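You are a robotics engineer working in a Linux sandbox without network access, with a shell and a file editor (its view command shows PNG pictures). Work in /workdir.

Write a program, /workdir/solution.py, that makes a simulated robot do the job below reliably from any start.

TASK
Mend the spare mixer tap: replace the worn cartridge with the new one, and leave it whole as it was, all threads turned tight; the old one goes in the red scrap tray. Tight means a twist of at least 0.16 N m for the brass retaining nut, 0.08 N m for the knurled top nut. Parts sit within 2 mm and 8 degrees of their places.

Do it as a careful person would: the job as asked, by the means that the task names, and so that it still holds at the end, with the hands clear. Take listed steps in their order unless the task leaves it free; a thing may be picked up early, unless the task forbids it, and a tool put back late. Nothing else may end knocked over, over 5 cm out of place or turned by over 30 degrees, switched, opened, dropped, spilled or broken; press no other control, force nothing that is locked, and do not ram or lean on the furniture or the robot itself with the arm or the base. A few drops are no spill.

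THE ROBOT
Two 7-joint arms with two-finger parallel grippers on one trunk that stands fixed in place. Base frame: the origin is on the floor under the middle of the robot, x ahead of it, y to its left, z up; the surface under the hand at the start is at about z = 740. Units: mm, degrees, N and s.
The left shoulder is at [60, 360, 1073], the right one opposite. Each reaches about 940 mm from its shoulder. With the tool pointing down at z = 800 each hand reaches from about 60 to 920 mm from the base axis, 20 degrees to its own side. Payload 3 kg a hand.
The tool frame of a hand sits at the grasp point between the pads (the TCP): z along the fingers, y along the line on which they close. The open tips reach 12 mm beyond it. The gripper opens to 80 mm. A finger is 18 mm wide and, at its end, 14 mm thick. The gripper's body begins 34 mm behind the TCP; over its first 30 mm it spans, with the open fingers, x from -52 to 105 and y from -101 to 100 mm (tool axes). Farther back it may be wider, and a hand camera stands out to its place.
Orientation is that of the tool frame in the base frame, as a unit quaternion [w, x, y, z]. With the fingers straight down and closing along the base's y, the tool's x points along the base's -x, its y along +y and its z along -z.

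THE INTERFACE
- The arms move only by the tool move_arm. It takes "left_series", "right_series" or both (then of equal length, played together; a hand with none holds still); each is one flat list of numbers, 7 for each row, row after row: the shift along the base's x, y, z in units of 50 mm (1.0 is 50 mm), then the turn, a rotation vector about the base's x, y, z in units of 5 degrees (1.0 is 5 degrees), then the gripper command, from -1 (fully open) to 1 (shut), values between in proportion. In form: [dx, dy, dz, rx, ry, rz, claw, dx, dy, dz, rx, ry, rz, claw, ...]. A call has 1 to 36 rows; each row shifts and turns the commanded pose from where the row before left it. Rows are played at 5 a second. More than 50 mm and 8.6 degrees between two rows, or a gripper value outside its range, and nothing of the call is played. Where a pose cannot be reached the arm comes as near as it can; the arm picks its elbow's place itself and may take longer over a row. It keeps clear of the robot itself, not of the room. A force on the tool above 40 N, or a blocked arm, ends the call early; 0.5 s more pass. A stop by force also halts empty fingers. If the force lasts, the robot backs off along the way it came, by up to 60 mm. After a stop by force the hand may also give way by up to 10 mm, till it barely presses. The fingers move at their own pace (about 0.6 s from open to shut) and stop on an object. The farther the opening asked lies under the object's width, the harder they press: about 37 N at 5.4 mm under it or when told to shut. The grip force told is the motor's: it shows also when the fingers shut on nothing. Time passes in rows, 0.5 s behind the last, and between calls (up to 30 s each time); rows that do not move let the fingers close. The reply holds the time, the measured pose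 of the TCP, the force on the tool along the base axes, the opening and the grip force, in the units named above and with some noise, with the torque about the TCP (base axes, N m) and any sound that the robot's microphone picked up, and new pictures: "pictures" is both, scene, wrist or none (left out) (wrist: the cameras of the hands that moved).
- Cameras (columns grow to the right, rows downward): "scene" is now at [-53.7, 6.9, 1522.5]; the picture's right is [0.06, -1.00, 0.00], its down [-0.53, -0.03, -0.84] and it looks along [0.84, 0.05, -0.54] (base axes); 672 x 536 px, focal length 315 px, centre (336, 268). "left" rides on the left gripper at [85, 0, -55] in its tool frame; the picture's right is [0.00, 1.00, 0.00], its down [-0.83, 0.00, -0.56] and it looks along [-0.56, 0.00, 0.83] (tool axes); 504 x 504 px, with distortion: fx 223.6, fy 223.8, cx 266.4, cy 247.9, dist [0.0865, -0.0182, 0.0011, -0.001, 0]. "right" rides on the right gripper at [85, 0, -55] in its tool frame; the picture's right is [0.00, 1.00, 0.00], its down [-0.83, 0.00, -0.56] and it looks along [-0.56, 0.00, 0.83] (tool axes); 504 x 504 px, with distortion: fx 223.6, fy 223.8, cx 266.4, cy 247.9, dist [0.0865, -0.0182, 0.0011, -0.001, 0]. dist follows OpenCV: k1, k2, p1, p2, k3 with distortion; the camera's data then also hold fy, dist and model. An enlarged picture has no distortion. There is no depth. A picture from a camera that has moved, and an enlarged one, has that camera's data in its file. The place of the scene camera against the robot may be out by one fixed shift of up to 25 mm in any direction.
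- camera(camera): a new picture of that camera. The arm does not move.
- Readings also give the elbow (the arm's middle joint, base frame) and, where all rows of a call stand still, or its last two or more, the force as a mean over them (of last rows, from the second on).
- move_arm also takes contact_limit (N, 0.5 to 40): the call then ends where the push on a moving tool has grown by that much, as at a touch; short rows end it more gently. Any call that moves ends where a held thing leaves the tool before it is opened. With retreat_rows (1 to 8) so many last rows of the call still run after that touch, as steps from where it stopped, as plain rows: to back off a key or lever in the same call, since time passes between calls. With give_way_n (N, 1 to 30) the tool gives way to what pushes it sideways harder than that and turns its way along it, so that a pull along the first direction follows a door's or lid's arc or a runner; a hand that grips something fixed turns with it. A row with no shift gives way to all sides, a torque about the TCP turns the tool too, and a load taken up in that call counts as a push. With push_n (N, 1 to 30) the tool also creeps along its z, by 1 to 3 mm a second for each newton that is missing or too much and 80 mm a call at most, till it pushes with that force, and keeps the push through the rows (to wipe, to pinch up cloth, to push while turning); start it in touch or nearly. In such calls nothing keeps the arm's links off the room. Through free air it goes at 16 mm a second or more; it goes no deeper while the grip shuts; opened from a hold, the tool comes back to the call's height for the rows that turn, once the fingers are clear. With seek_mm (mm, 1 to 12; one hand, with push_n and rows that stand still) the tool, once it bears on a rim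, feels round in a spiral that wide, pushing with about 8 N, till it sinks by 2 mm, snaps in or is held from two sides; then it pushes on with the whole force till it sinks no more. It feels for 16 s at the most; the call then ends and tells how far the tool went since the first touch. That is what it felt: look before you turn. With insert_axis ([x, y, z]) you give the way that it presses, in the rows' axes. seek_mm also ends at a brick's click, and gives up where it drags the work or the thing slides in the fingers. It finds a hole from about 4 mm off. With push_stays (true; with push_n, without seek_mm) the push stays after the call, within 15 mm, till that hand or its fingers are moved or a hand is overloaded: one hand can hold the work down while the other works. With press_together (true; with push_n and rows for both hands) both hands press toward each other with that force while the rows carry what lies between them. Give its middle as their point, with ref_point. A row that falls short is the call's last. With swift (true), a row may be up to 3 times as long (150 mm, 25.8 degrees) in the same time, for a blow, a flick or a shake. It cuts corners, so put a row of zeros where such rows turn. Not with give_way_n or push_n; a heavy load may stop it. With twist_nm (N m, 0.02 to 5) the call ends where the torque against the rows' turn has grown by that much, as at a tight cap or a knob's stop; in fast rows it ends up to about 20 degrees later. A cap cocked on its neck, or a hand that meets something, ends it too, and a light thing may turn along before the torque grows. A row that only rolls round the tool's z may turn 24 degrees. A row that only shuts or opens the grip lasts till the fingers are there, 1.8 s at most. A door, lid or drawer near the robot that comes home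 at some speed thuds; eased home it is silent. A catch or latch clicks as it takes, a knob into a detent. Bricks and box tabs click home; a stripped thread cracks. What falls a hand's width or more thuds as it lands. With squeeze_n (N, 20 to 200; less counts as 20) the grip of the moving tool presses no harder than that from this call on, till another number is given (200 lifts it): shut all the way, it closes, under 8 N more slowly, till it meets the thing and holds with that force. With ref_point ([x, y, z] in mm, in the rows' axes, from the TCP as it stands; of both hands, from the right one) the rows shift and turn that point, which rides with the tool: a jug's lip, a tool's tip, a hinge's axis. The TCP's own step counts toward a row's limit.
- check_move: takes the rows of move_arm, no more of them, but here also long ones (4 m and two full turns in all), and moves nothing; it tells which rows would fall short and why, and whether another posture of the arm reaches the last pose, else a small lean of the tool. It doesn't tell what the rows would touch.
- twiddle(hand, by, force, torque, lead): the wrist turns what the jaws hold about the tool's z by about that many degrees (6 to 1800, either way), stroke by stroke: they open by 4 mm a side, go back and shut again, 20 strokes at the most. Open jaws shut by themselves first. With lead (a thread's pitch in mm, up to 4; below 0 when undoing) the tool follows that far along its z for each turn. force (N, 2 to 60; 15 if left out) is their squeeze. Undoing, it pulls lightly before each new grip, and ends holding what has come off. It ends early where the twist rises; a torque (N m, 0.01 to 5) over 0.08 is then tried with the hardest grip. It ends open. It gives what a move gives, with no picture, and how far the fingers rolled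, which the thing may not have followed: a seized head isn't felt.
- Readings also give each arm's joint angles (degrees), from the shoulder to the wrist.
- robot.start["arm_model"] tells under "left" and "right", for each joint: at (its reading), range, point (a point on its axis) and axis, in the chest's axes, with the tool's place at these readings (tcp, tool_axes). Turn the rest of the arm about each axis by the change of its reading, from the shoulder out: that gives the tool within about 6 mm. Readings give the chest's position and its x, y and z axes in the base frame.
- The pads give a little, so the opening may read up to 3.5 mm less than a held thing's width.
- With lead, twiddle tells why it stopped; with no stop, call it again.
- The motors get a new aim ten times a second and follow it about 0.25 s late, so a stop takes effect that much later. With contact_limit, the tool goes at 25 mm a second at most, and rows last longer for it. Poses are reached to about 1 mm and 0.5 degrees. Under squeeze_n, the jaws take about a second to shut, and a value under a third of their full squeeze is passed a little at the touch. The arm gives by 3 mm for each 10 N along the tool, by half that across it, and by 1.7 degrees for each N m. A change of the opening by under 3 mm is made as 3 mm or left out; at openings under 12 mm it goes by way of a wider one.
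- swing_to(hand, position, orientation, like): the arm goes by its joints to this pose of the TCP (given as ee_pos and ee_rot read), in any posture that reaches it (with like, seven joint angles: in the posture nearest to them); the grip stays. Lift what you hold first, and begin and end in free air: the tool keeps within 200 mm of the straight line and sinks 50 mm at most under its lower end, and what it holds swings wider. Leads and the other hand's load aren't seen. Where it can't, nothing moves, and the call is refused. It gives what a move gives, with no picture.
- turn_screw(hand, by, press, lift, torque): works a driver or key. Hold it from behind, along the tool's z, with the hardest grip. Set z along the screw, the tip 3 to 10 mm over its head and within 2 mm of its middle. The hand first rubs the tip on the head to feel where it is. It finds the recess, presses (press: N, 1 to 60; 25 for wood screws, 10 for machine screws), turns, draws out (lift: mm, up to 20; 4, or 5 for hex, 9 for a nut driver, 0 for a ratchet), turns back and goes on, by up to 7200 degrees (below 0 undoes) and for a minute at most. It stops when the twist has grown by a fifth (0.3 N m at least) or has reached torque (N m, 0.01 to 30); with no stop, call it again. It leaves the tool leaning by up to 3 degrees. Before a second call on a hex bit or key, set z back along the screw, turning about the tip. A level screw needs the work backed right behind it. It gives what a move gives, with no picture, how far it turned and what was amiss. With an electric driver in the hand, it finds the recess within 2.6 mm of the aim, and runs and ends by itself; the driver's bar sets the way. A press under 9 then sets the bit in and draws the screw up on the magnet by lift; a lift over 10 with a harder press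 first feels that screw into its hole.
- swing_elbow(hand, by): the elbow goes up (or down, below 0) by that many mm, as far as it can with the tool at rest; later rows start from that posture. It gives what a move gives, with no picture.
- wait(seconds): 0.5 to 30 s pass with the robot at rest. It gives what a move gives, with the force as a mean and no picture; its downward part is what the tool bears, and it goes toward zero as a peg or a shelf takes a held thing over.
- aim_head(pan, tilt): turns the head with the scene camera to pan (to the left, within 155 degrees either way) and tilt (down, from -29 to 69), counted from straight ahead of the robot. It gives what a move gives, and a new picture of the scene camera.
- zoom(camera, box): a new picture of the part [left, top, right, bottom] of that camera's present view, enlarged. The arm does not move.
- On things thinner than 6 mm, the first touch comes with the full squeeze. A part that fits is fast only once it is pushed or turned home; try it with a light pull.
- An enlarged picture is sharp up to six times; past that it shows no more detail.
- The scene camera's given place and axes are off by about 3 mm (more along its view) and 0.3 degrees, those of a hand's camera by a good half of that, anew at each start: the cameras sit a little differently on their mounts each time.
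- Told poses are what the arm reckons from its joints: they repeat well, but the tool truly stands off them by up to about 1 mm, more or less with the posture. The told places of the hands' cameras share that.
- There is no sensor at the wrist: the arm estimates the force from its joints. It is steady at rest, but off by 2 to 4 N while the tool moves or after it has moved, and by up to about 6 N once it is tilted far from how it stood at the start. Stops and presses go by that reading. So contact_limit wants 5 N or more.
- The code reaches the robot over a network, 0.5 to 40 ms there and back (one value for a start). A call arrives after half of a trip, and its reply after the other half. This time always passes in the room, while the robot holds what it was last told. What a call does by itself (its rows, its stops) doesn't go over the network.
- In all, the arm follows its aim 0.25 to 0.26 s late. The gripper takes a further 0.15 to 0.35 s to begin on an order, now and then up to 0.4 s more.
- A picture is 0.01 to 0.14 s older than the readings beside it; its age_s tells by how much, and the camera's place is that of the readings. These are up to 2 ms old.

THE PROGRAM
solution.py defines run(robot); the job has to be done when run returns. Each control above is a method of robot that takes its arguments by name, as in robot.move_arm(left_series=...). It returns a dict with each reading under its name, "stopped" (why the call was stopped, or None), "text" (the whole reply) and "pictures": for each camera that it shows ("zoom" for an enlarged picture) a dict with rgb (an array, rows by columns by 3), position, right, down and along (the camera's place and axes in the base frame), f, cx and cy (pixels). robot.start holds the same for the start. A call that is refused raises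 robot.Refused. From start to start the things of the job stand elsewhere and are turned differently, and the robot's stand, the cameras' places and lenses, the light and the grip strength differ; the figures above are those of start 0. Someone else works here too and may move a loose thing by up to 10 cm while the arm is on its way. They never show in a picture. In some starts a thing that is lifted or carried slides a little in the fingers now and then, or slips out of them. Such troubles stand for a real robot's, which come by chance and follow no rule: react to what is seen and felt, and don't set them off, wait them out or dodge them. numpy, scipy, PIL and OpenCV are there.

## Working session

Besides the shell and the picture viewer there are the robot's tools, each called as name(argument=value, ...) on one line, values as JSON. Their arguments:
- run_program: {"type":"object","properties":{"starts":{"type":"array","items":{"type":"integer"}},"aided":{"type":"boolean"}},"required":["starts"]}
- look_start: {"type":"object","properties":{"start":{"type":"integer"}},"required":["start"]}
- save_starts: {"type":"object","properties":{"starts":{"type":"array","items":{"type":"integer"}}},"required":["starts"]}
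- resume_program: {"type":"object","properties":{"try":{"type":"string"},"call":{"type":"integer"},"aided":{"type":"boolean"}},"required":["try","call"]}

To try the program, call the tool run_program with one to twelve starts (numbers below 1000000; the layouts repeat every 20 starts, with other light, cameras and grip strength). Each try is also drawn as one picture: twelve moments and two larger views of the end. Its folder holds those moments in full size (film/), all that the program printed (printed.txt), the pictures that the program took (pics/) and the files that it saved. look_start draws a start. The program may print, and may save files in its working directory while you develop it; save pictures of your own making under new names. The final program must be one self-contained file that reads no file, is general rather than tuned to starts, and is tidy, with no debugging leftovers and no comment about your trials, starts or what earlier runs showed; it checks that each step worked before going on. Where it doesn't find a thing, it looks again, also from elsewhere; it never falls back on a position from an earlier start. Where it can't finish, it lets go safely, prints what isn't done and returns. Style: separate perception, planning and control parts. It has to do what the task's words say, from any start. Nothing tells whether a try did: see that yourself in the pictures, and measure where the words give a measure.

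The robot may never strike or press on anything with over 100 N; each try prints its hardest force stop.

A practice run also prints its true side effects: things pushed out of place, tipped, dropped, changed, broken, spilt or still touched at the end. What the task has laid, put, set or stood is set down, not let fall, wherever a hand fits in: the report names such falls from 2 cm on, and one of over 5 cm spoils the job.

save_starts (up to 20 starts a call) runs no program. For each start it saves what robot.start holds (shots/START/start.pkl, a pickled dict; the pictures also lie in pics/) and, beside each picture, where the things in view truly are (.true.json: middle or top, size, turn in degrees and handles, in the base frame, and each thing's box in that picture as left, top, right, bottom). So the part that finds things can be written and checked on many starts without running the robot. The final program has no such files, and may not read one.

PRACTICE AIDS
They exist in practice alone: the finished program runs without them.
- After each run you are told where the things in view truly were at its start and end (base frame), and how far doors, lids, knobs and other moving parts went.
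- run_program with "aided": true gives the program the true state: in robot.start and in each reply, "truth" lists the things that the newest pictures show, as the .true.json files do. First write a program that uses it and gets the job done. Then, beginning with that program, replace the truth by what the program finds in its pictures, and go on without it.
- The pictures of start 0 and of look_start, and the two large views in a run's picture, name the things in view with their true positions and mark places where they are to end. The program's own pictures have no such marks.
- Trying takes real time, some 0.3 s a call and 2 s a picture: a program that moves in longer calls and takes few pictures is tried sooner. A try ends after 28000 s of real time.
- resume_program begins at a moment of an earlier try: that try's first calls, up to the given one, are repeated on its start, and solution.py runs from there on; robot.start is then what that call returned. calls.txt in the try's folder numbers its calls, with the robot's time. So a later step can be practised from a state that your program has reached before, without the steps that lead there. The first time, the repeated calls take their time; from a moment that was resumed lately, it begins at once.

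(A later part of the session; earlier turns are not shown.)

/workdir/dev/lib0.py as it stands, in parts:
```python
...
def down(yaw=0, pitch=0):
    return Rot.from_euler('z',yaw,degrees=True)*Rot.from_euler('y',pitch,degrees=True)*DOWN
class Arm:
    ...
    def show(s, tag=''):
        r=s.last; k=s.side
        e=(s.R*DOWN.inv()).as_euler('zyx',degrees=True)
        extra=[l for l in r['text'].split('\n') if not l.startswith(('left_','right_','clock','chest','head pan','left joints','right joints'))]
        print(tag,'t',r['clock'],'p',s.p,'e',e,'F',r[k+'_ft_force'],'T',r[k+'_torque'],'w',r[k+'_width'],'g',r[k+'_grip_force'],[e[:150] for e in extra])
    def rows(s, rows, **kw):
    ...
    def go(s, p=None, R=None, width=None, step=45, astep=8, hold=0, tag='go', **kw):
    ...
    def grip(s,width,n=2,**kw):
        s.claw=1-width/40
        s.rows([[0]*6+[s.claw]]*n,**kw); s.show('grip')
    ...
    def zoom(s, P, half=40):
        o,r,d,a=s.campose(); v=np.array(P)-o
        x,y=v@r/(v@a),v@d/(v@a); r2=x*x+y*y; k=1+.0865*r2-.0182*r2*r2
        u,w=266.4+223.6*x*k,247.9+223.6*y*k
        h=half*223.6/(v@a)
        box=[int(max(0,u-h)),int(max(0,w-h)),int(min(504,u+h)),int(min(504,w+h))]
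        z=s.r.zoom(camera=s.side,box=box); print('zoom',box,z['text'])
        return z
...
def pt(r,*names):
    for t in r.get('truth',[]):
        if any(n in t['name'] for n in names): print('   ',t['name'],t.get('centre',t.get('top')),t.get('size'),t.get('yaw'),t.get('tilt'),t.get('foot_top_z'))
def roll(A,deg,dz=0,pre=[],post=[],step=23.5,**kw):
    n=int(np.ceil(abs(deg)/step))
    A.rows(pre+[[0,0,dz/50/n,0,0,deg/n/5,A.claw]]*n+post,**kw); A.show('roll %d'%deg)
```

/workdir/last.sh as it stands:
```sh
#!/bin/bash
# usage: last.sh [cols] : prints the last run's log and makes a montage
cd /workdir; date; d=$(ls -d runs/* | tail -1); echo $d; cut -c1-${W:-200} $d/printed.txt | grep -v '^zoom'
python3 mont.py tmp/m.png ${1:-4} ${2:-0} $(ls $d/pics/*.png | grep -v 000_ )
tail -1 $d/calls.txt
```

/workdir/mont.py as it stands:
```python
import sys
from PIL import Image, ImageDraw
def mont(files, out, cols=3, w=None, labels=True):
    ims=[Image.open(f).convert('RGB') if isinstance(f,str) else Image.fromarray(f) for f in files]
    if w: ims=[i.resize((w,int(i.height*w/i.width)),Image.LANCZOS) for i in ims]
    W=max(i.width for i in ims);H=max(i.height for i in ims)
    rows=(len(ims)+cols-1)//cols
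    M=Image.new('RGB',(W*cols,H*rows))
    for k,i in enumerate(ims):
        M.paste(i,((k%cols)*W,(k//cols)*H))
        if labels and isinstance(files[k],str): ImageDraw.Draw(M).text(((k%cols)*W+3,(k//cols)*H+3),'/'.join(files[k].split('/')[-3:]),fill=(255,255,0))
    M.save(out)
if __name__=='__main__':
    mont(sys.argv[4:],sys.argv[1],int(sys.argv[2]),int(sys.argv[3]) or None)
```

```bash
cd /workdir; W=230 ./last.sh 5 300 | head -70
```

```text
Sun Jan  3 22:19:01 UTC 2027
runs/009_start0
go t 315.0 p [809.3 378.2 930.1] e [-2.75 -0.11 -0.12] F [1.7, -0.4, 0.1] T [0.07, 0.07, 0.39] w 43.7 g 0.0 []
go t 316.1 p [838.7 377.9 859.3] e [-2.86  0.11  0.12] F [-0.1, -0.5, -1.1] T [-0.27, 0.01, 0.26] w 43.7 g 0.0 []
fine0 t 317.0 p [838.7 377.7 801. ] e [-2.86 -0.    0.11] F [-0.2, 0.2, 0.6] T [-0.11, -0.1, 0.23] w 43.7 g 0.1 []
fine1 t 317.7 p [839.1 378.5 799.1] e [-2.75 -0.    0.11] F [0.6, 0.3, 0.2] T [-0.03, -0.25, 0.26] w 43.7 g 0.1 []
grip t 319.3 p [839.2 378.4 799.1] e [-2.86 -0.    0.11] F [0.7, 0.3, 0.0] T [-0.04, -0.28, 0.23] w 24.8 g 37.8 []
    new cartridge [839.0, 378.0, 785.0] [35.0, 35.0, 82.0] -93.0 0 [744.0, 826.0]
go t 320.5 p [839.1 378.2 828.5] e [-2.86 -0.    0.11] F [0.5, -0.8, -0.4] T [0.07, -0.13, -0.08] w 24.8 g 37.9 []
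go t 321.8 p [824.1 378.1 933.5] e [-2.75 -0.    0.11] F [0.1, -1.3, -0.8] T [0.37, -0.02, -0.07] w 24.8 g 37.2 []
fine0 t 323.8 p [824.  118.3 928.9] e [-2.86 -0.    0.11] F [0.2, -0.1, -0.9] T [0.04, 0.02, 0.04] w 24.8 g 37.0 []
fine1 t 324.5 p [824.  119.2 929. ] e [-2.75 -0.    0.11] F [1.0, -0.8, -1.4] T [0.05, 0.01, 0.08] w 24.8 g 37.0 []
    new cartridge [824.0, 119.0, 915.0] [35.0, 35.0, 82.0] -93.0 0 [874.0, 956.0]
go t 325.9 p [824.  118.9 908.7] e [-2.75 -0.    0.11] F [-0.6, 0.6, -1.1] T [0.0, -0.18, 0.3] w 24.8 g 37.5 []
    new cartridge [824.0, 119.0, 895.0] [35.0, 35.0, 82.0] -93.0 0 [854.0, 936.0]
go t 326.8 p [823.9 118.9 904.4] e [-2.75 -0.12  0.11] F [-1.2, -0.1, 7.7] T [-0.19, -0.05, 0.26] w 24.8 g 36.7 []
go t 327.5 p [824.6 118.5 899.6] e [-2.75 -0.23  0.11] F [-1.3, 0.5, 8.2] T [-0.2, -0.02, 0.45] w 24.8 g 36.7 []
go t 328.2 p [824.8 118.2 897.3] e [-2.75 -0.46  0.1 ] F [0.4, 0.5, 12.1] T [-0.07, 0.19, 0.38] w 24.8 g 36.9 []
go t 328.9 p [824.9 118.2 894.6] e [-2.75 -0.46  0.1 ] F [-0.2, 0.8, 11.8] T [0.01, 0.05, 0.43] w 24.8 g 37.0 []
go t 329.7 p [824.9 118.3 891.3] e [-2.75 -0.46 -0.01] F [-0.2, -1.1, 10.9] T [-0.05, 0.03, 0.22] w 24.8 g 37.0 []
go t 330.4 p [825.  118.2 889.1] e [-2.75 -0.46 -0.01] F [-1.1, 0.1, 11.5] T [-0.14, -0.08, 0.35] w 24.8 g 36.9 []
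go t 331.1 p [825.  118.2 887.5] e [-2.75 -0.46 -0.01] F [-1.6, -0.5, 11.9] T [-0.05, -0.2, 0.41] w 24.8 g 37.0 []
go t 331.8 p [824.9 118.1 885.4] e [-2.75 -0.35  0.11] F [-2.3, 1.8, 13.1] T [-0.19, -0.04, 0.39] w 24.8 g 36.8 []
    new cartridge [825.0, 118.0, 872.0] [35.0, 35.0, 82.0] -93.0 0 [831.0, 913.0]
go t 332.6 p [824.9 118.1 885.3] e [-2.75 -0.34 -0.01] F [0.9, -0.6, 5.5] T [-0.26, -0.17, 0.4] w 24.8 g 37.3 []
grip t 334.1 p [824.9 118.1 885.3] e [-2.75 -0.34 -0.01] F [-0.5, 0.8, 1.1] T [-0.22, -0.08, 0.4] w 55.8 g 0.0 []
go t 335.1 p [823.9 118.6 938.7] e [-2.75  0.11  0.  ] F [0.5, 0.0, 0.2] T [-0.12, -0.01, 0.06] w 55.8 g 0.1 []
go t 337.6 p [699.5 479.8 938.7] e [-2.86  0.12 -0.23] F [-0.1, -0.7, -0.9] T [0.12, -0.27, 0.27] w 55.8 g 0.0 []
fine0 t 339.1 p [700.2 480.5 758.4] e [-2.75  0.11  0.  ] F [-0.5, -0.5, -0.4] T [-0.01, -0.19, 0.17] w 55.8 g 0.1 []
fine1 t 339.8 p [698.7 479.5 757.5] e [-2.75  0.11  0.  ] F [-0.5, 0.5, -0.2] T [0.09, -0.27, 0.22] w 55.8 g 0.1 []
grip t 341.0 p [698.8 479.4 757.6] e [-2.75  0.12 -0.11] F [-0.6, 0.2, -0.3] T [0.06, -0.26, 0.21] w 37.5 g 37.3 []
go t 342.3 p [698.4 479.5 932.6] e [-2.75  0.23 -0.11] F [1.1, -0.2, -2.6] T [-0.01, 0.04, 0.22] w 37.5 g 36.4 []
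fine0 t 344.9 p [823.3 117.8 933.2] e [-2.75  0.23  0.01] F [0.2, 0.0, -1.2] T [-0.04, 0.0, 0.13] w 37.5 g 37.1 []
fine1 t 345.6 p [824.3 119.  933.8] e [-2.75  0.23  0.01] F [0.3, -0.2, -1.4] T [-0.03, 0.04, 0.34] w 37.5 g 37.0 []
go t 346.7 p [824.  118.7 904.2] e [-2.75  0.11  0.  ] F [0.5, -0.7, -1.1] T [0.06, -0.04, 0.17] w 37.5 g 37.1 []
go t 349.5 p [823.5 118.5 884.4] e [-2.75  0.23  0.01] F [-0.9, -0.2, -1.6] T [0.01, -0.1, 0.42] w 37.5 g 37.3 ["stopped in row 12 (left hand): the force on the tool changed by as much as was asked; the commanded pose now lies on 
    new cartridge [825.0, 118.0, 871.0] [35.0, 35.0, 82.0] -93.0 0 [830.0, 912.0]
    brass retaining nut [824.0, 119.0, 875.0] [39.0, 44.0, 17.0] -153.0 0 [866.0, 884.0]
roll 60 t 350.7 p [824.5 117.5 884.7] e [57.8   0.1  -0.06] F [4.7, -1.9, -1.4] T [-0.28, -0.15, 0.15] w 37.5 g 36.8 []
go t 351.4 p [824.5 117.5 884.7] e [57.74  0.   -0.  ] F [5.4, -3.2, 1.3] T [-0.23, -0.07, 0.16] w 37.5 g 37.0 []
roll -240 t 356.1 p [825.2 119.1 884.2] e [-101.2    -0.07   -0.09] F [1.7, -1.5, 0.3] T [-0.09, -0.03, 0.32] w 37.5 g 37.6 ['stopped in row 12 (left hand): the torque grew by the amount asked; the commanded pose is now the measur
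    brass retaining nut [825.0, 118.0, 874.0] [39.0, 44.0, 17.0] 48.0 0 [866.0, 883.0]
wait t 357.2 p [825.2 119.1 884.2] e [-101.2    -0.07   -0.09] F [1.6, -1.5, -0.2] T [-0.08, -0.03, 0.31] w 37.5 g 36.6 []
roll -2 t 358.3 p [825.3 119.1 884.2] e [-103.24   -0.07   -0.09] F [0.5, -0.5, 0.0] T [-0.13, -0.11, 0.37] w 37.5 g 36.5 []
roll -2 t 359.4 p [825.3 119.1 884.2] e [-105.27   -0.07   -0.09] F [0.3, 0.3, 0.1] T [-0.17, -0.13, 0.21] w 37.5 g 36.6 []
roll -2 t 360.5 p [825.3 119.1 884.2] e [-107.41   -0.07   -0.09] F [2.6, -0.3, -1.1] T [-0.27, 0.06, 0.36] w 37.5 g 37.4 []
roll -2 t 361.6 p [825.4 119.1 884.2] e [-109.63   -0.07   -0.09] F [1.4, 0.0, 0.2] T [-0.08, -0.08, 0.25] w 37.5 g 37.1 []
roll -2 t 362.8 p [825.4 119.  884.2] e [-111.19   -0.06   -0.09] F [0.3, -0.9, 0.0] T [-0.16, -0.18, 0.26] w 37.5 g 37.3 []
    spare mixer tap [814.0, 119.0, 803.0] [160.0, 192.0, 128.0] -92.0 0 [739.0, 867.0]
    brass retaining nut [825.0, 118.0, 874.0] [39.0, 44.0, 17.0] 38.0 0 [866.0, 883.0]
206 362.8 s zoom
```

```bash
cd /workdir; grep ' 325.9' runs/009_start0/calls.txt; cat >> dev/lib0.py <<'EOF'
def fine(L,p,R=None):
    L.go(p,R,tag='fine0')
    e=p-L.p
    L.go(L.cp+e*0.7,tag='fine1'); L.cp=np.array(p,float)
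up=lambda z: np.array([0,0,z])
EOF
cat > dev/t1.py <<'EOF'
def run(robot):
    L=Arm(robot,'left'); A=np.array([824.2,118.3,739.]); z0=739
    L.rows([[0]*6+[1]]*8,push_n=22); L.show('push'); 
    L.rows([[0]*6+[1]]*6,push_n=30); L.show('push'); 
    pt(L.zoom(A+up(140),40),'new','mixer')
    L.grip(56,1); L.go(A+up(200))
    P=np.array([699.8,479.8,z0])
    L.go(P+up(200)); fine(L,P+up(19.5)); L.grip(0,1); L.go(P+up(195)); fine(L,A+up(195)); L.go(A+up(165),step=10); 
    L.go(A+up(140),step=2,contact_limit=6); pt(L.zoom(A+up(140),40),'new','brass')
    roll(L,60); L.go(L.cp-up(3))
    for i in range(4):
        roll(L,-240,-1.0,twist_nm=0.6)
        pt(L.zoom(A+up(140),30),'brass')
        if L.last['stopped']: break
        L.grip(56,1); roll(L,240); L.grip(0,1)
    for k in range(40):
        roll(L,-5)
        if L.last['left_torque'][2]>0.7: break
    pt(L.zoom(A+up(140),30),'brass','mixer')
EOF
cat dev/lib0.py dev/t1.py > solution.py
```

```text
172 325.9 s move_arm
173 325.9 s zoom
```

resume_program(try="009_start0", call=172, aided=true)

```text
start 0: the program ran to its end; ended at 363 s after 26 calls; force stops 1, the hardest at 169 N; side effects: bt tap is still touched; picture: runs/010_start0/film.png
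truly, at the start (base frame, mm): spare mixer tap middle [813.0, 119.0, 803.0], turned -93.0 degrees; new cartridge middle [839.0, 378.0, 785.0], turned -93.0 degrees; tap lever middle [792.0, 120.0, 897.0], turned -93.0 degrees; dome cover middle [824.0, 118.0, 877.0], turned -93.0 degrees; knurled top nut middle [824.0, 118.0, 907.0], turned -93.0 degrees; red scrap tray top [823.0, -185.0, 743.0], turned -68.0 degrees
truly, at the end (base frame, mm): spare mixer tap middle [814.0, 119.0, 803.0], turned -93.0 degrees; new cartridge middle [825.0, 118.0, 867.0], turned -92.0 degrees; tap lever middle [569.0, 382.0, 751.0], turned -94.0 degrees; brass retaining nut middle [825.0, 118.0, 874.0], turned -34.0 degrees; dome cover middle [599.0, 481.0, 748.0], turned -93.0 degrees; knurled top nut middle [680.0, 261.0, 746.0], turned 43.0 degrees; worn cartridge middle [621.0, 0.0, 780.0], turned -93.0 degrees; red scrap tray top [823.0, -185.0, 743.0], turned -68.0 degrees; leaflet middle [1048.0, 106.0, 872.0], turned -93.0 degrees; spares tray middle [839.0, 378.0, 748.0], turned -93.0 degrees; scrap tray middle [823.0, -185.0, 752.0], turned -68.0 degrees
]
go t 349.2 p [824.4 118.3 882.7] e [-2.86  0.35 -0.11] F [1.7, -0.1, -0.4] T [-0.05, 0.22, 0.51] w 37.8 g 37.0 ['stops so far: 1, the hardest at 169 N', "stopped in row 12 (left hand): the force on the tool changed by as much as was asked; the commanded pose now lies on the row's line, as far along as t"]
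zoom [173, 242, 359, 428] 2.75 times; it has an f, cx and cy of its own
    new cartridge [825.0, 119.0, 867.0] [35.0, 35.0, 82.0] -93.0 0 [826.0, 908.0]
    brass retaining nut [824.0, 118.0, 875.0] [39.0, 44.0, 17.0] -153.0 0 [866.0, 884.0]
roll 60 t 350.9 p [824.4 117.6 882.9] e [57.64  0.09 -0.31] F [1.2, -3.6, -2.4] T [-0.11, -0.23, 0.18] w 37.8 g 36.3 ['stops so far: 1, the hardest at 169 N']
go t 351.6 p [824.4 117.6 882.9] e [57.64  0.04 -0.41] F [-1.1, -2.8, 2.3] T [-0.13, -0.2, 0.19] w 37.8 g 36.6 ['stops so far: 1, the hardest at 169 N']
roll -240 t 354.3 p [825.3 118.1 881.8] e [177.59  -0.46   0.1 ] F [5.1, -1.0, 3.7] T [-0.21, 0.01, 0.34] w 37.8 g 36.4 ['stops so far: 1, the hardest at 169 N']
zoom [196, 269, 335, 408] 3.66 times; it has an f, cx and cy of its own
    brass retaining nut [825.0, 118.0, 874.0] [39.0, 44.0, 17.0] -33.0 0 [865.0, 883.0]
grip t 355.9 p [825.3 118.1 881.8] e [177.82  -0.46   0.11] F [0.5, 0.2, -0.6] T [-0.18, -0.06, 0.34] w 55.8 g 0.0 ['stops so far: 1, the hardest at 169 N']
roll 240 t 358.7 p [823.9 117.7 878.9] e [57.23 -0.16 -0.3 ] F [0.4, -0.1, -1.1] T [0.08, -0.08, 0.45] w 55.8 g 0.0 ['stops so far: 1, the hardest at 169 N']
grip t 360.3 p [824.4 118.1 878.7] e [56.62 -0.22 -0.4 ] F [0.7, -0.6, -0.8] T [0.18, -0.1, 0.04] w 47.1 g 37.2 ['stops so far: 1, the hardest at 169 N']
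roll -240 t 361.9 p [824.4 118.3 877.8] e [-16.68   0.34   0.05] F [1.0, -0.1, -0.5] T [-0.02, -0.2, 0.23] w 47.4 g 36.7 ['stops so far: 1, the hardest at 169 N', 'stopped in row 4 (left hand): the torque grew by the amount asked; the commanded pose is now the measured one']
zoom [193, 273, 339, 418] 3.49 times; it has an f, cx and cy of its own
    brass retaining nut [825.0, 118.0, 874.0] [39.0, 44.0, 17.0] -33.0 0 [865.0, 883.0]
roll -5 t 362.7 p [824.4 118.3 877.7] e [-20.39   0.23   0.04] F [-0.4, -0.9, -0.6] T [-0.1, -0.15, 0.87] w 47.7 g 36.6 ['stops so far: 1, the hardest at 169 N']
zoom [193, 273, 339, 419] 3.49 times; it has an f, cx and cy of its own
    spare mixer tap [814.0, 119.0, 803.0] [160.0, 192.0, 128.0] -93.0 0 [739.0, 867.0]
    brass retaining nut [825.0, 118.0, 874.0] [39.0, 44.0, 17.0] -34.0 0 [865.0, 883.0]
```

```bash
cd /workdir; W=200 ./last.sh 5 300 | head -45
```

```text
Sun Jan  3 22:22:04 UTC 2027
runs/010_start0
push t 328.0 p [825.3 118.2 887.1] e [-2.75 -0.34 -0.01] F [0.5, -0.4, 11.1] T [-0.04, -0.02, 0.5] w 24.8 g 37.1 []
push t 329.7 p [825.4 118.4 880.2] e [-2.75 -0.57 -0.13] F [-12.3, 2.5, 28.5] T [0.09, 0.04, 0.31] w 24.8 g 37.0 []
    spare mixer tap [813.0, 119.0, 803.0] [160.0, 192.0, 128.0] -93.0 0 [739.0, 867.0]
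    new cartridge [825.0, 118.0, 867.0] [35.0, 35.0, 82.0] -93.0 1 [825.0, 908.0]
grip t 331.7 p [825.4 118.5 880.3] e [-2.75 -0.57 -0.13] F [-0.7, -0.8, 0.8] T [0.14, -0.02, 0.28] w 55.8 g 0.2 []
go t 332.7 p [822.6 118.1 919.4] e [-2.75 -0.11 -0.12] F [0.0, 0.1, -0.1] T [-0.03, 0.14, 0.28] w 55.8 g 0.1 []
go t 335.9 p [698.1 479.4 919.1] e [-2.75 -0.11 -0.12] F [-0.8, 0.7, -0.3] T [-0.17, -0.06, 0.25] w 55.8 g 0.0 []
fine0 t 337.6 p [698.6 479.8 752. ] e [-2.75  0.23  0.01] F [-1.2, -0.1, 0.9] T [-0.07, 0.01, 0.34] w 55.8 g 0.0 ['stops so far: 1, the hardest at 169 N', 'stopped in row 5 (left hand): the force on t
fine1 t 339.1 p [699.9 481.1 756.5] e [-2.75  0.23 -0.11] F [-0.3, 0.9, -1.1] T [-0.14, -0.15, 0.21] w 55.8 g 0.0 ['stops so far: 1, the hardest at 169 N']
grip t 340.7 p [699.8 481.2 756.3] e [-2.75  0.23 -0.11] F [-0.3, 1.0, -1.2] T [-0.15, -0.13, 0.21] w 37.8 g 36.6 ['stops so far: 1, the hardest at 169 N']
go t 342.0 p [698.8 480.8 930.9] e [-2.75  0.46 -0.22] F [0.0, 1.1, -2.4] T [-0.23, -0.13, 0.19] w 37.8 g 37.1 ['stops so far: 1, the hardest at 169 N']
fine0 t 344.5 p [823.6 119.4 933. ] e [-2.86  0.23 -0.11] F [0.9, 1.3, -0.6] T [-0.17, 0.02, 0.04] w 37.8 g 37.2 ['stops so far: 1, the hardest at 169 N']
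fine1 t 345.2 p [824.4 118.6 932.3] e [-2.86  0.23 -0.22] F [0.5, 0.3, -1.0] T [-0.02, -0.07, 0.31] w 37.8 g 36.8 ['stops so far: 1, the hardest at 169 N']
go t 346.3 p [824.1 118.4 902.6] e [-2.86  0.23 -0.22] F [0.6, 0.1, -0.5] T [-0.09, 0.02, 0.3] w 37.8 g 36.7 ['stops so far: 1, the hardest at 169 N']
go t 349.2 p [824.4 118.3 882.7] e [-2.86  0.35 -0.11] F [1.7, -0.1, -0.4] T [-0.05, 0.22, 0.51] w 37.8 g 37.0 ['stops so far: 1, the hardest at 169 N', "stopped in row 12 (left hand): the force on th
    new cartridge [825.0, 119.0, 867.0] [35.0, 35.0, 82.0] -93.0 0 [826.0, 908.0]
    brass retaining nut [824.0, 118.0, 875.0] [39.0, 44.0, 17.0] -153.0 0 [866.0, 884.0]
roll 60 t 350.9 p [824.4 117.6 882.9] e [57.64  0.09 -0.31] F [1.2, -3.6, -2.4] T [-0.11, -0.23, 0.18] w 37.8 g 36.3 ['stops so far: 1, the hardest at 169 N']
go t 351.6 p [824.4 117.6 882.9] e [57.64  0.04 -0.41] F [-1.1, -2.8, 2.3] T [-0.13, -0.2, 0.19] w 37.8 g 36.6 ['stops so far: 1, the hardest at 169 N']
roll -240 t 354.3 p [825.3 118.1 881.8] e [177.59  -0.46   0.1 ] F [5.1, -1.0, 3.7] T [-0.21, 0.01, 0.34] w 37.8 g 36.4 ['stops so far: 1, the hardest at 169 N']
    brass retaining nut [825.0, 118.0, 874.0] [39.0, 44.0, 17.0] -33.0 0 [865.0, 883.0]
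grip t 355.9 p [825.3 118.1 881.8] e [177.82  -0.46   0.11] F [0.5, 0.2, -0.6] T [-0.18, -0.06, 0.34] w 55.8 g 0.0 ['stops so far: 1, the hardest at 169 N']
roll 240 t 358.7 p [823.9 117.7 878.9] e [57.23 -0.16 -0.3 ] F [0.4, -0.1, -1.1] T [0.08, -0.08, 0.45] w 55.8 g 0.0 ['stops so far: 1, the hardest at 169 N']
grip t 360.3 p [824.4 118.1 878.7] e [56.62 -0.22 -0.4 ] F [0.7, -0.6, -0.8] T [0.18, -0.1, 0.04] w 47.1 g 37.2 ['stops so far: 1, the hardest at 169 N']
roll -240 t 361.9 p [824.4 118.3 877.8] e [-16.68   0.34   0.05] F [1.0, -0.1, -0.5] T [-0.02, -0.2, 0.23] w 47.4 g 36.7 ['stops so far: 1, the hardest at 169 N', 'stopped in row 4 (left hand): the to
    brass retaining nut [825.0, 118.0, 874.0] [39.0, 44.0, 17.0] -33.0 0 [865.0, 883.0]
roll -5 t 362.7 p [824.4 118.3 877.7] e [-20.39   0.23   0.04] F [-0.4, -0.9, -0.6] T [-0.1, -0.15, 0.87] w 47.7 g 36.6 ['stops so far: 1, the hardest at 169 N']
    spare mixer tap [814.0, 119.0, 803.0] [160.0, 192.0, 128.0] -93.0 0 [739.0, 867.0]
    brass retaining nut [825.0, 118.0, 874.0] [39.0, 44.0, 17.0] -34.0 0 [865.0, 883.0]
198 362.7 s zoom
```

```bash
cd /workdir; grep ' 358.7' runs/010_start0/calls.txt; cat > dev/t1.py <<'EOF'
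def run(robot):
    L=Arm(robot,'left'); A=np.array([824.7,118.2,739.]); z0=739
    fine(L,A+up(145)); L.grip(0,1)
    for i in range(4):
        roll(L,-240,-0.7,twist_nm=0.5,step=12)
        pt(L.zoom(A+up(140),30),'brass')
        if L.last['stopped']: break
        L.grip(56,1); roll(L,240); L.grip(0,1)
    roll(L,10); roll(L,10); roll(L,10)
    for k in range(45):
        roll(L,-3)
        if k%6==5: pt(L.zoom(A+up(140),60),'brass','mixer')
        if 'heard' in L.last['text']: break
    pt(L.zoom(A+up(140),60),'brass','mixer')
EOF
sed -i "s/'left joints','right joints'/'left joints','right joints','stops so'/" dev/lib0.py
cat dev/lib0.py dev/t1.py > solution.py
```

```text
193 358.7 s move_arm
```

resume_program(try="010_start0", call=193, aided=true)

```text
start 0: the program ran to its end; ended at 434 s after 76 calls; force stops 1, the hardest at 169 N; side effects: bt nut is still touched; picture: runs/011_start0/film.png
truly, at the start (base frame, mm): spare mixer tap middle [813.0, 119.0, 803.0], turned -93.0 degrees; new cartridge middle [839.0, 378.0, 785.0], turned -93.0 degrees; tap lever middle [792.0, 120.0, 897.0], turned -93.0 degrees; dome cover middle [824.0, 118.0, 877.0], turned -93.0 degrees; knurled top nut middle [824.0, 118.0, 907.0], turned -93.0 degrees; red scrap tray top [823.0, -185.0, 743.0], turned -68.0 degrees
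truly, at the end (base frame, mm): spare mixer tap middle [831.0, 138.0, 803.0], turned -100.0 degrees; new cartridge middle [843.0, 136.0, 867.0], turned -100.0 degrees; tap lever middle [569.0, 382.0, 751.0], turned -94.0 degrees; brass retaining nut middle [842.0, 136.0, 871.0], turned -157.0 degrees; dome cover middle [599.0, 481.0, 748.0], turned -93.0 degrees; knurled top nut middle [680.0, 261.0, 746.0], turned 43.0 degrees; worn cartridge middle [621.0, 0.0, 780.0], turned -93.0 degrees; red scrap tray top [823.0, -185.0, 743.0], turned -68.0 degrees; leaflet middle [1048.0, 106.0, 872.0], turned -93.0 degrees; spares tray middle [839.0, 378.0, 748.0], turned -93.0 degrees; scrap tray middle [823.0, -185.0, 752.0], turned -68.0 degrees
0.3, 0.37] w 0.0 g 28.3 []
roll -3 t 424.2 p [823.5 111.9 884.7] e [-128.56   -0.1    -0.21] F [-0.5, -0.8, -0.9] T [0.01, -0.09, 0.41] w 0.0 g 29.0 []
roll -3 t 425.0 p [823.5 111.8 884.7] e [-131.43   -0.09   -0.21] F [0.2, -0.3, -0.1] T [-0.12, -0.19, 0.28] w 0.0 g 29.2 []
roll -3 t 425.7 p [823.4 111.7 884.7] e [-134.36   -0.09   -0.21] F [-0.1, 0.1, 0.4] T [-0.11, -0.18, 0.24] w 0.0 g 28.9 []
roll -3 t 426.4 p [823.4 111.8 884.7] e [-137.55    0.07   -0.15] F [-1.1, -0.3, 1.1] T [-0.21, 0.08, 0.2] w 0.0 g 29.0 []
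roll -3 t 427.2 p [823.2 111.9 884.6] e [-140.48    0.18   -0.19] F [-4.4, 0.7, 0.7] T [-0.12, -0.04, 0.33] w 0.0 g 28.8 []
zoom [115, 182, 398, 465] 1.84 times; it has an f, cx and cy of its own
    spare mixer tap [830.0, 139.0, 803.0] [160.0, 192.0, 128.0] -101.0 0 [739.0, 867.0]
    brass retaining nut [841.0, 137.0, 871.0] [39.0, 44.0, 17.0] -159.0 0 [862.0, 879.0]
roll -3 t 428.0 p [822.9 112.1 884.3] e [-143.27    0.47   -0.04] F [-5.2, -0.2, 0.8] T [0.01, -0.2, 0.36] w 0.0 g 28.9 []
roll -3 t 429.0 p [822.7 112.2 884.2] e [-146.64    0.48   -0.38] F [-5.3, 0.0, 1.9] T [0.02, 0.17, 0.19] w 0.0 g 28.1 []
roll -3 t 429.7 p [822.2 112.1 884.3] e [-149.62    0.3    -0.2 ] F [-5.1, 0.4, 1.2] T [0.03, -0.23, 0.27] w 0.0 g 28.8 []
roll -3 t 430.5 p [822.2 112.3 884.2] e [-152.46    0.58   -0.03] F [-9.4, 1.7, 1.1] T [-0.03, 0.15, 0.36] w 0.0 g 28.8 []
roll -3 t 431.2 p [821.7 112.5 884.2] e [-155.51    0.61    0.1 ] F [-8.4, 0.8, 1.6] T [0.0, -0.1, 0.34] w 0.0 g 28.3 []
roll -3 t 431.9 p [821.6 112.7 884.1] e [-158.21    0.68   -0.13] F [-11.4, 3.4, 3.1] T [0.22, 0.15, 0.37] w 0.0 g 29.1 []
zoom [115, 183, 398, 466] 1.84 times; it has an f, cx and cy of its own
    spare mixer tap [830.0, 139.0, 803.0] [160.0, 192.0, 128.0] -101.0 0 [739.0, 868.0]
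    brass retaining nut [841.0, 137.0, 871.0] [39.0, 44.0, 17.0] -159.0 0 [862.0, 879.0]
roll -3 t 432.7 p [821.1 113.  884. ] e [-161.36    0.39    0.28] F [-12.2, 3.9, 0.6] T [-0.13, 0.01, 0.44] w 0.0 g 28.9 []
roll -3 t 433.4 p [821.4 112.3 884. ] e [-164.13    0.45   -0.06] F [-13.0, 3.5, 2.5] T [0.02, -0.03, 0.41] w 0.0 g 28.6 []
roll -3 t 434.2 p [821.4 111.4 883.9] e [-167.37    0.77   -0.32] F [-9.6, -0.6, 1.3] T [0.3, -0.2, 0.45] w 0.0 g 28.7 []
zoom [110, 184, 394, 467] 1.84 times; it has an f, cx and cy of its own
    spare mixer tap [831.0, 138.0, 803.0] [160.0, 192.0, 128.0] -100.0 0 [739.0, 868.0]
    brass retaining nut [842.0, 136.0, 871.0] [39.0, 44.0, 17.0] -157.0 0 [862.0, 879.0]
```

```bash
cd /workdir; W=200 ./last.sh 5 300 | sed -e 's/ F \[/ [/' -e 's/  */ /g' | cut -c1-170 | head -90
```

```text
Sun Jan 3 22:27:16 UTC 2027
runs/011_start0
fine0 t 359.4 p [824.9 118.8 884.2] e [57.23 -0.16 -0.3 ] [0.6, 0.1, -0.5] T [0.03, 0.01, 0.31] w 55.8 g 0.0 []
fine1 t 360.1 p [824.8 118.7 884.1] e [57.23 -0.16 -0.3 ] [0.5, 0.0, -0.3] T [0.04, -0.03, 0.31] w 55.8 g 0.0 []
grip t 361.7 p [825.1 118.5 884.3] e [57.23 -0.16 -0.3 ] [1.6, 0.0, -0.6] T [-0.13, 0.09, 0.38] w 37.5 g 36.8 []
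roll -240 t 367.0 p [824.4 118.1 883.2] e [177.14 -0.24 0.34] [-0.2, -0.7, -0.3] T [-0.06, -0.29, 0.24] w 37.5 g 37.1 []
 brass retaining nut [825.0, 118.0, 873.0] [39.0, 44.0, 17.0] 87.0 0 [864.0, 882.0]
grip t 368.7 p [824.4 118.1 883.9] e [177.14 -0.24 0.34] [0.1, -0.1, 0.1] T [-0.07, -0.06, 0.25] w 56.4 g 0.0 []
roll 240 t 371.4 p [825. 118.6 884. ] e [57.74 0.09 -0.31] [0.7, 0.0, -0.3] T [-0.06, -0.18, 0.16] w 56.4 g 0.1 []
grip t 373.1 p [825. 118.7 883.8] e [57.39 0.09 -0.31] [2.2, -0.8, -0.6] T [0.0, -0.29, 0.26] w 37.5 g 37.2 []
roll -240 t 377.6 p [824.4 118.1 883.1] e [177.02 -0.23 -0.01] [1.0, -1.2, 0.6] T [-0.12, -0.06, 0.48] w 37.5 g 37.3 []
 brass retaining nut [825.0, 118.0, 872.0] [39.0, 44.0, 17.0] -153.0 0 [863.0, 881.0]
grip t 378.7 p [824.6 118.9 883.8] e [177.02 -0.23 -0.01] [0.2, -0.1, -1.3] T [-0.23, -0.11, 0.14] w 56.4 g 0.1 []
roll 240 t 381.5 p [824.5 119.3 883.5] e [57.64 -0.11 -0.2 ] [0.5, -0.7, 0.0] T [-0.03, -0.15, 0.08] w 56.4 g 0.0 []
grip t 383.1 p [824.9 118.8 883.9] e [57.49 -0.17 -0.3 ] [3.5, -1.1, -0.5] T [-0.1, 0.05, 0.25] w 37.5 g 36.6 []
roll -240 t 388.4 p [824.1 118.2 883. ] e [177.14 -0.01 0.23] [-6.7, 0.3, -1.0] T [0.02, -0.28, 0.21] w 37.5 g 36.7 []
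 brass retaining nut [825.0, 118.0, 871.0] [39.0, 44.0, 17.0] -33.0 0 [862.0, 880.0]
grip t 390.7 p [824. 118. 881.8] e [177.25 -0.01 0.23] [0.0, -0.2, -1.2] T [-0.06, 0.08, 0.27] w 56.4 g 0.0 []
roll 240 t 393.4 p [824.9 118.6 884.5] e [57.8 0.09 -0.31] [0.1, 0.9, -0.2] T [-0.19, -0.08, 0.32] w 56.4 g 0.1 []
grip t 395.2 p [824.7 118. 884.1] e [57.23 0.09 -0.31] [2.9, 0.0, 0.5] T [-0.07, -0.06, 0.19] w 37.5 g 36.3 []
roll -240 t 398.0 p [824.7 118.2 883.7] e [-61.69 0.24 0.27] [-0.4, 0.1, -0.9] T [-0.04, -0.08, 0.6] w 37.5 g 37.0 ['stopped in row 11 (left hand): the torque grew by the
 brass retaining nut [825.0, 118.0, 870.0] [39.0, 44.0, 17.0] -151.0 0 [862.0, 879.0]
roll 10 t 398.8 p [824.6 118.2 883.7] e [-52.46 0.31 0.15] [-1.0, 0.0, -0.7] T [-0.04, -0.32, 0.14] w 37.5 g 37.1 []
roll 10 t 399.5 p [824.6 118.2 883.7] e [-42.09 0.36 0.02] [0.4, -1.1, -1.1] T [0.23, 0.04, 0.27] w 37.5 g 36.9 []
roll 10 t 400.2 p [824.6 118.2 883.8] e [-31.94 0.36 -0.02] [0.6, -0.3, 0.1] T [-0.11, -0.03, 0.02] w 37.5 g 37.0 []
roll -3 t 400.9 p [824.6 118.2 883.8] e [-35.02 0.36 -0.01] [1.2, -0.9, 0.1] T [0.0, -0.04, 0.25] w 37.5 g 37.0 []
roll -3 t 401.6 p [824.6 118.2 883.7] e [-37.7 0.36 0. ] [0.1, -0.5, 0.5] T [0.0, -0.28, 0.45] w 37.5 g 37.0 []
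roll -3 t 402.4 p [824.6 118.2 883.7] e [-40.86 0.36 0.01] [0.7, -0.7, -0.5] T [0.03, -0.07, 0.32] w 37.5 g 37.2 []
roll -3 t 403.1 p [824.6 118.2 883.7] e [-44.05 0.36 0.02] [-0.2, -0.2, 0.0] T [-0.02, -0.15, 0.32] w 37.5 g 36.9 []
roll -3 t 403.8 p [824.6 118.2 883.7] e [-46.77 0.32 0.14] [-0.3, -2.0, -0.8] T [0.16, -0.25, 0.35] w 37.5 g 37.2 []
roll -3 t 404.5 p [824.6 118.2 883.7] e [-49.8 0.26 -0.01] [1.6, 0.2, 0.7] T [0.05, -0.02, 0.19] w 37.5 g 37.5 []
 spare mixer tap [814.0, 118.0, 803.0] [160.0, 192.0, 128.0] -92.0 0 [739.0, 867.0]
 brass retaining nut [825.0, 118.0, 871.0] [39.0, 44.0, 17.0] -139.0 0 [862.0, 879.0]
roll -3 t 405.3 p [824.6 118.2 883.7] e [-52.46 0.26 -0. ] [0.9, 0.2, -0.8] T [0.0, -0.21, 0.44] w 37.5 g 37.3 []
roll -3 t 406.0 p [824.6 118.2 883.7] e [-55.69 0.2 0.11] [0.1, -0.7, -0.7] T [0.13, 0.06, 0.42] w 37.5 g 37.3 []
roll -3 t 406.7 p [824.7 118.2 883.7] e [-58.41 0.2 0.11] [0.6, 0.0, -0.3] T [0.01, -0.1, 0.49] w 37.5 g 37.4 []
roll -3 t 407.4 p [824.7 118.2 883.7] e [-61.75 0.2 0.12] [0.8, -0.6, -0.6] T [0.14, 0.03, 0.53] w 37.5 g 36.9 []
roll -3 t 408.1 p [824.7 118.3 883.7] e [-63.09 0.23 0.28] [-0.2, -1.8, 0.3] T [0.15, 0.0, 1.27] w 37.5 g 37.0 []
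roll -3 t 408.9 p [824.7 118.1 883.7] e [-65.92 0.23 0.28] [0.4, -1.6, -0.2] T [-0.07, -0.01, 1.45] w 38.8 g 36.8 []
 spare mixer tap [814.0, 118.0, 803.0] [160.0, 192.0, 128.0] -92.0 0 [739.0, 867.0]
 brass retaining nut [825.0, 118.0, 870.0] [39.0, 44.0, 17.0] -151.0 0 [862.0, 879.0]
roll -3 t 409.7 p [824.6 118.2 883.5] e [-69.06 0.28 0.19] [-0.8, -1.4, -0.2] T [0.0, -0.31, 1.46] w 39.1 g 37.1 []
roll -3 t 410.4 p [824.4 118.3 883.3] e [-72.18 0.35 0.11] [-0.8, -0.3, -0.3] T [-0.16, -0.08, 1.43] w 39.4 g 36.9 []
roll -3 t 411.1 p [824.2 117.9 883.1] e [-75.05 0.27 0.21] [-0.3, -1.3, 0.5] T [-0.09, -0.1, 1.27] w 39.7 g 36.8 []
roll -3 t 411.9 p [824.4 117.7 883.1] e [-78.23 0.52 0.27] [0.3, -2.7, -1.0] T [0.04, -0.08, 1.13] w 40.0 g 36.5 []
roll -3 t 412.6 p [824. 116.7 883.1] e [-81.81 0.16 -0.01] [0.5, -4.5, -0.2] T [0.07, 0.17, 1.17] w 40.9 g 36.4 []
roll -3 t 413.3 p [824.4 117. 883.1] e [-84.41 0.17 0.15] [-3.3, -3.1, 0.1] T [0.16, -0.02, 1.13] w 41.2 g 36.6 []
 spare mixer tap [813.0, 122.0, 803.0] [160.0, 192.0, 128.0] -102.0 0 [739.0, 867.0]
 brass retaining nut [824.0, 120.0, 871.0] [39.0, 44.0, 17.0] -162.0 0 [862.0, 879.0]
roll -3 t 414.0 p [824.2 115.9 883.2] e [-87.73 -0.08 0.08] [-0.3, -4.9, -0.9] T [0.0, -0.15, 0.98] w 41.9 g 37.1 []
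roll -3 t 414.8 p [824.4 114.6 883.4] e [-90.81 0. -0.16] [-2.0, -6.8, -0.1] T [-0.12, 0.02, 1.28] w 42.2 g 36.9 []
roll -3 t 415.5 p [823.9 114.5 883.3] e [-94.13 -0.01 0.16] [0.1, -6.3, -0.5] T [-0.04, 0.21, 1.12] w 42.5 g 37.0 []
roll -3 t 416.4 p [823. 113.9 883.1] e [-97.22 0.08 0.09] [-10.0, -4.6, -0.7] T [-0.4, -0.09, 0.9] w 42.8 g 37.0 []
roll -3 t 417.1 p [822.8 113.9 883.1] e [-100.23 0.15 0.18] [-5.7, -6.4, -0.3] T [-0.11, -0.14, 0.81] w 42.8 g 36.9 []
roll -3 t 417.8 p [822.1 112.8 883.4] e [-103.23 0.34 -0.12] [-8.1, -6.8, -0.5] T [0.22, 0.03, 0.86] w 42.8 g 36.9 []
 spare mixer tap [813.0, 124.0, 803.0] [160.0, 192.0, 128.0] -104.0 0 [739.0, 868.0]
 brass retaining nut [824.0, 122.0, 870.0] [39.0, 44.0, 17.0] -164.0 0 [862.0, 879.0]
roll -3 t 419.2 p [823.6 111.7 885.2] e [-107.57 -0.14 -0.18] [0.4, -0.7, 0.5] T [0.05, -0.15, 0.29] w 0.0 g 29.0 ['stopped in row 1 (left hand): the held thing left the 
roll -3 t 419.9 p [823.7 111.9 884.5] e [-110.27 -0.04 -0.25] [-0.2, -1.5, 0.0] T [-0.07, -0.09, 0.13] w 0.0 g 28.3 []
roll -3 t 420.6 p [823.8 111.9 884.9] e [-113.51 -0.03 -0.25] [-0.4, -0.3, -0.2] T [-0.11, -0.3, 0.33] w 0.0 g 28.6 []
roll -3 t 421.3 p [823.8 111.9 884.9] e [-116.4 -0.12 -0.19] [0.8, 0.1, -0.3] T [-0.04, -0.01, 0.17] w 0.0 g 29.0 []
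roll -3 t 422.1 p [823.7 111.8 885. ] e [-119.49 -0.02 -0.26] [1.2, -0.1, -0.5] T [0.01, -0.16, 0.14] w 0.0 g 28.9 []
roll -3 t 422.8 p [823.5 112. 884.4] e [-122.61 -0.01 -0.26] [-0.6, -0.4, -0.9] T [-0.23, -0.1, 0.28] w 0.0 g 28.5 []
 spare mixer tap [830.0, 139.0, 803.0] [160.0, 192.0, 128.0] -101.0 0 [739.0, 867.0]
 brass retaining nut [841.0, 137.0, 871.0] [39.0, 44.0, 17.0] -159.0 0 [862.0, 879.0]
roll -3 t 423.5 p [823.5 111.9 884.6] e [-125.59 -0.1 -0.2 ] [-0.5, -0.7, 0.0] T [-0.18, -0.3, 0.37] w 0.0 g 28.3 []
roll -3 t 424.2 p [823.5 111.9 884.7] e [-128.56 -0.1 -0.21] [-0.5, -0.8, -0.9] T [0.01, -0.09, 0.41] w 0.0 g 29.0 []
roll -3 t 425.0 p [823.5 111.8 884.7] e [-131.43 -0.09 -0.21] [0.2, -0.3, -0.1] T [-0.12, -0.19, 0.28] w 0.0 g 29.2 []
roll -3 t 425.7 p [823.4 111.7 884.7] e [-134.36 -0.09 -0.21] [-0.1, 0.1, 0.4] T [-0.11, -0.18, 0.24] w 0.0 g 28.9 []
roll -3 t 426.4 p [823.4 111.8 884.7] e [-137.55 0.07 -0.15] [-1.1, -0.3, 1.1] T [-0.21, 0.08, 0.2] w 0.0 g 29.0 []
roll -3 t 427.2 p [823.2 111.9 884.6] e [-140.48 0.18 -0.19] [-4.4, 0.7, 0.7] T [-0.12, -0.04, 0.33] w 0.0 g 28.8 []
 spare mixer tap [830.0, 139.0, 803.0] [160.0, 192.0, 128.0] -101.0 0 [739.0, 867.0]
 brass retaining nut [841.0, 137.0, 871.0] [39.0, 44.0, 17.0] -159.0 0 [862.0, 879.0]
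roll -3 t 428.0 p [822.9 112.1 884.3] e [-143.27 0.47 -0.04] [-5.2, -0.2, 0.8] T [0.01, -0.2, 0.36] w 0.0 g 28.9 []
roll -3 t 429.0 p [822.7 112.2 884.2] e [-146.64 0.48 -0.38] [-5.3, 0.0, 1.9] T [0.02, 0.17, 0.19] w 0.0 g 28.1 []
roll -3 t 429.7 p [822.2 112.1 884.3] e [-149.62 0.3 -0.2 ] [-5.1, 0.4, 1.2] T [0.03, -0.23, 0.27] w 0.0 g 28.8 []
roll -3 t 430.5 p [822.2 112.3 884.2] e [-152.46 0.58 -0.03] [-9.4, 1.7, 1.1] T [-0.03, 0.15, 0.36] w 0.0 g 28.8 []
roll -3 t 431.2 p [821.7 112.5 884.2] e [-155.51 0.61 0.1 ] [-8.4, 0.8, 1.6] T [0.0, -0.1, 0.34] w 0.0 g 28.3 []
roll -3 t 431.9 p [821.6 112.7 884.1] e [-158.21 0.68 -0.13] [-11.4, 3.4, 3.1] T [0.22, 0.15, 0.37] w 0.0 g 29.1 []
 spare mixer tap [830.0, 139.0, 803.0] [160.0, 192.0, 128.0] -101.0 0 [739.0, 868.0]
 brass retaining nut [841.0, 137.0, 871.0] [39.0, 44.0, 17.0] -159.0 0 [862.0, 879.0]
roll -3 t 432.7 p [821.1 113. 884. ] e [-161.36 0.39 0.28] [-12.2, 3.9, 0.6] T [-0.13, 0.01, 0.44] w 0.0 g 28.9 []
roll -3 t 433.4 p [821.4 112.3 884. ] e [-164.13 0.45 -0.06] [-13.0, 3.5, 2.5] T [0.02, -0.03, 0.41] w 0.0 g 28.6 []
roll -3 t 434.2 p [821.4 111.4 883.9] e [-167.37 0.77 -0.32] [-9.6, -0.6, 1.3] T [0.3, -0.2, 0.45] w 0.0 g 28.7 []
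 spare mixer tap [831.0, 138.0, 803.0] [160.0, 192.0, 128.0] -100.0 0 [739.0, 868.0]
 brass retaining nut [842.0, 136.0, 871.0] [39.0, 44.0, 17.0] -157.0 0 [862.0, 879.0]
269 434.2 s zoom
```

```bash
cd /workdir; grep ' 398.0' runs/011_start0/calls.txt; cat >> dev/lib0.py <<'EOF'
def sync(L): L.cp=L.p; L.cR=L.R
EOF
cat > dev/t1.py <<'EOF'
def run(robot):
    L=Arm(robot,'left'); A=np.array([824.7,118.2,739.]); z0=739
    L.grip(64,1); L.go(A+up(195)); roll(L,60); sync(L)
    P=np.array([599.5,480.6,z0])
    L.go(P+up(195),down(-2.5)); L.go(P+up(50)); fine(L,P+up(14)); L.grip(0,1,squeeze_n=30); L.go(P+up(195)); fine(L,A+up(195)); L.go(A+up(160),step=10); 
    L.go(A+up(135),step=2,contact_limit=6); pt(L.zoom(A+up(140),40),'dome')
    L.rows([[0]*6+[1]]*8,push_n=28); L.show('push'); pt(L.zoom(A+up(140),40),'dome')
    L.grip(64,1); L.go(L.cp+up(50),step=20); sync(L); L.go(A+up(195)); pt(L.zoom(A+up(140),40),'dome')
    P=np.array([600.8,379.8,z0])
    L.go(P+up(195),down(-4)); L.go(P+up(50)); fine(L,P+up(14)); L.grip(0,1,squeeze_n=40); L.go(P+up(195)); fine(L,A+up(195),down(-2.5)); pt(L.zoom(A+up(170),40),'lever')
    L.go(A+up(150),step=2,contact_limit=6); pt(L.zoom(A+up(160),40),'lever')
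    L.rows([[0]*6+[1]]*6,push_n=15); L.show('push'); pt(L.zoom(A+up(160),40),'lever')
    L.grip(64,1); L.go(L.cp+up(40),step=20); sync(L); L.go(A+up(195)); pt(L.zoom(A+up(160),40),'lever')
    P=np.array([680.2,260.6,z0])
    L.go(P+up(195),down(0)); L.go(P+up(50)); fine(L,P+up(15)); L.grip(0,1,squeeze_n=20); L.go(P+up(195)); fine(L,A+up(195)); roll(L,80); fine(L,A+up(190))
    L.go(A+up(170),step=2,contact_limit=6); pt(L.zoom(A+up(170),40),'top nut','lever')
    L.go(L.cp-up(2))
    for i in range(6):
        roll(L,-300,-0.3,twist_nm=0.4,step=20)
        pt(L.zoom(A+up(170),40),'top nut','lever')
        if L.last['stopped'] or i==4: break
        L.grip(36,1); 
        if i==0: L.go(L.cp+up(2))
        roll(L,300); L.grip(0,1)
    for k in range(8): roll(L,-3)
    pt(L.zoom(A+up(170),40),'top nut','lever','mixer')
EOF
cat dev/lib0.py dev/t1.py > solution.py
```

```text
212 398.0 s move_arm
```

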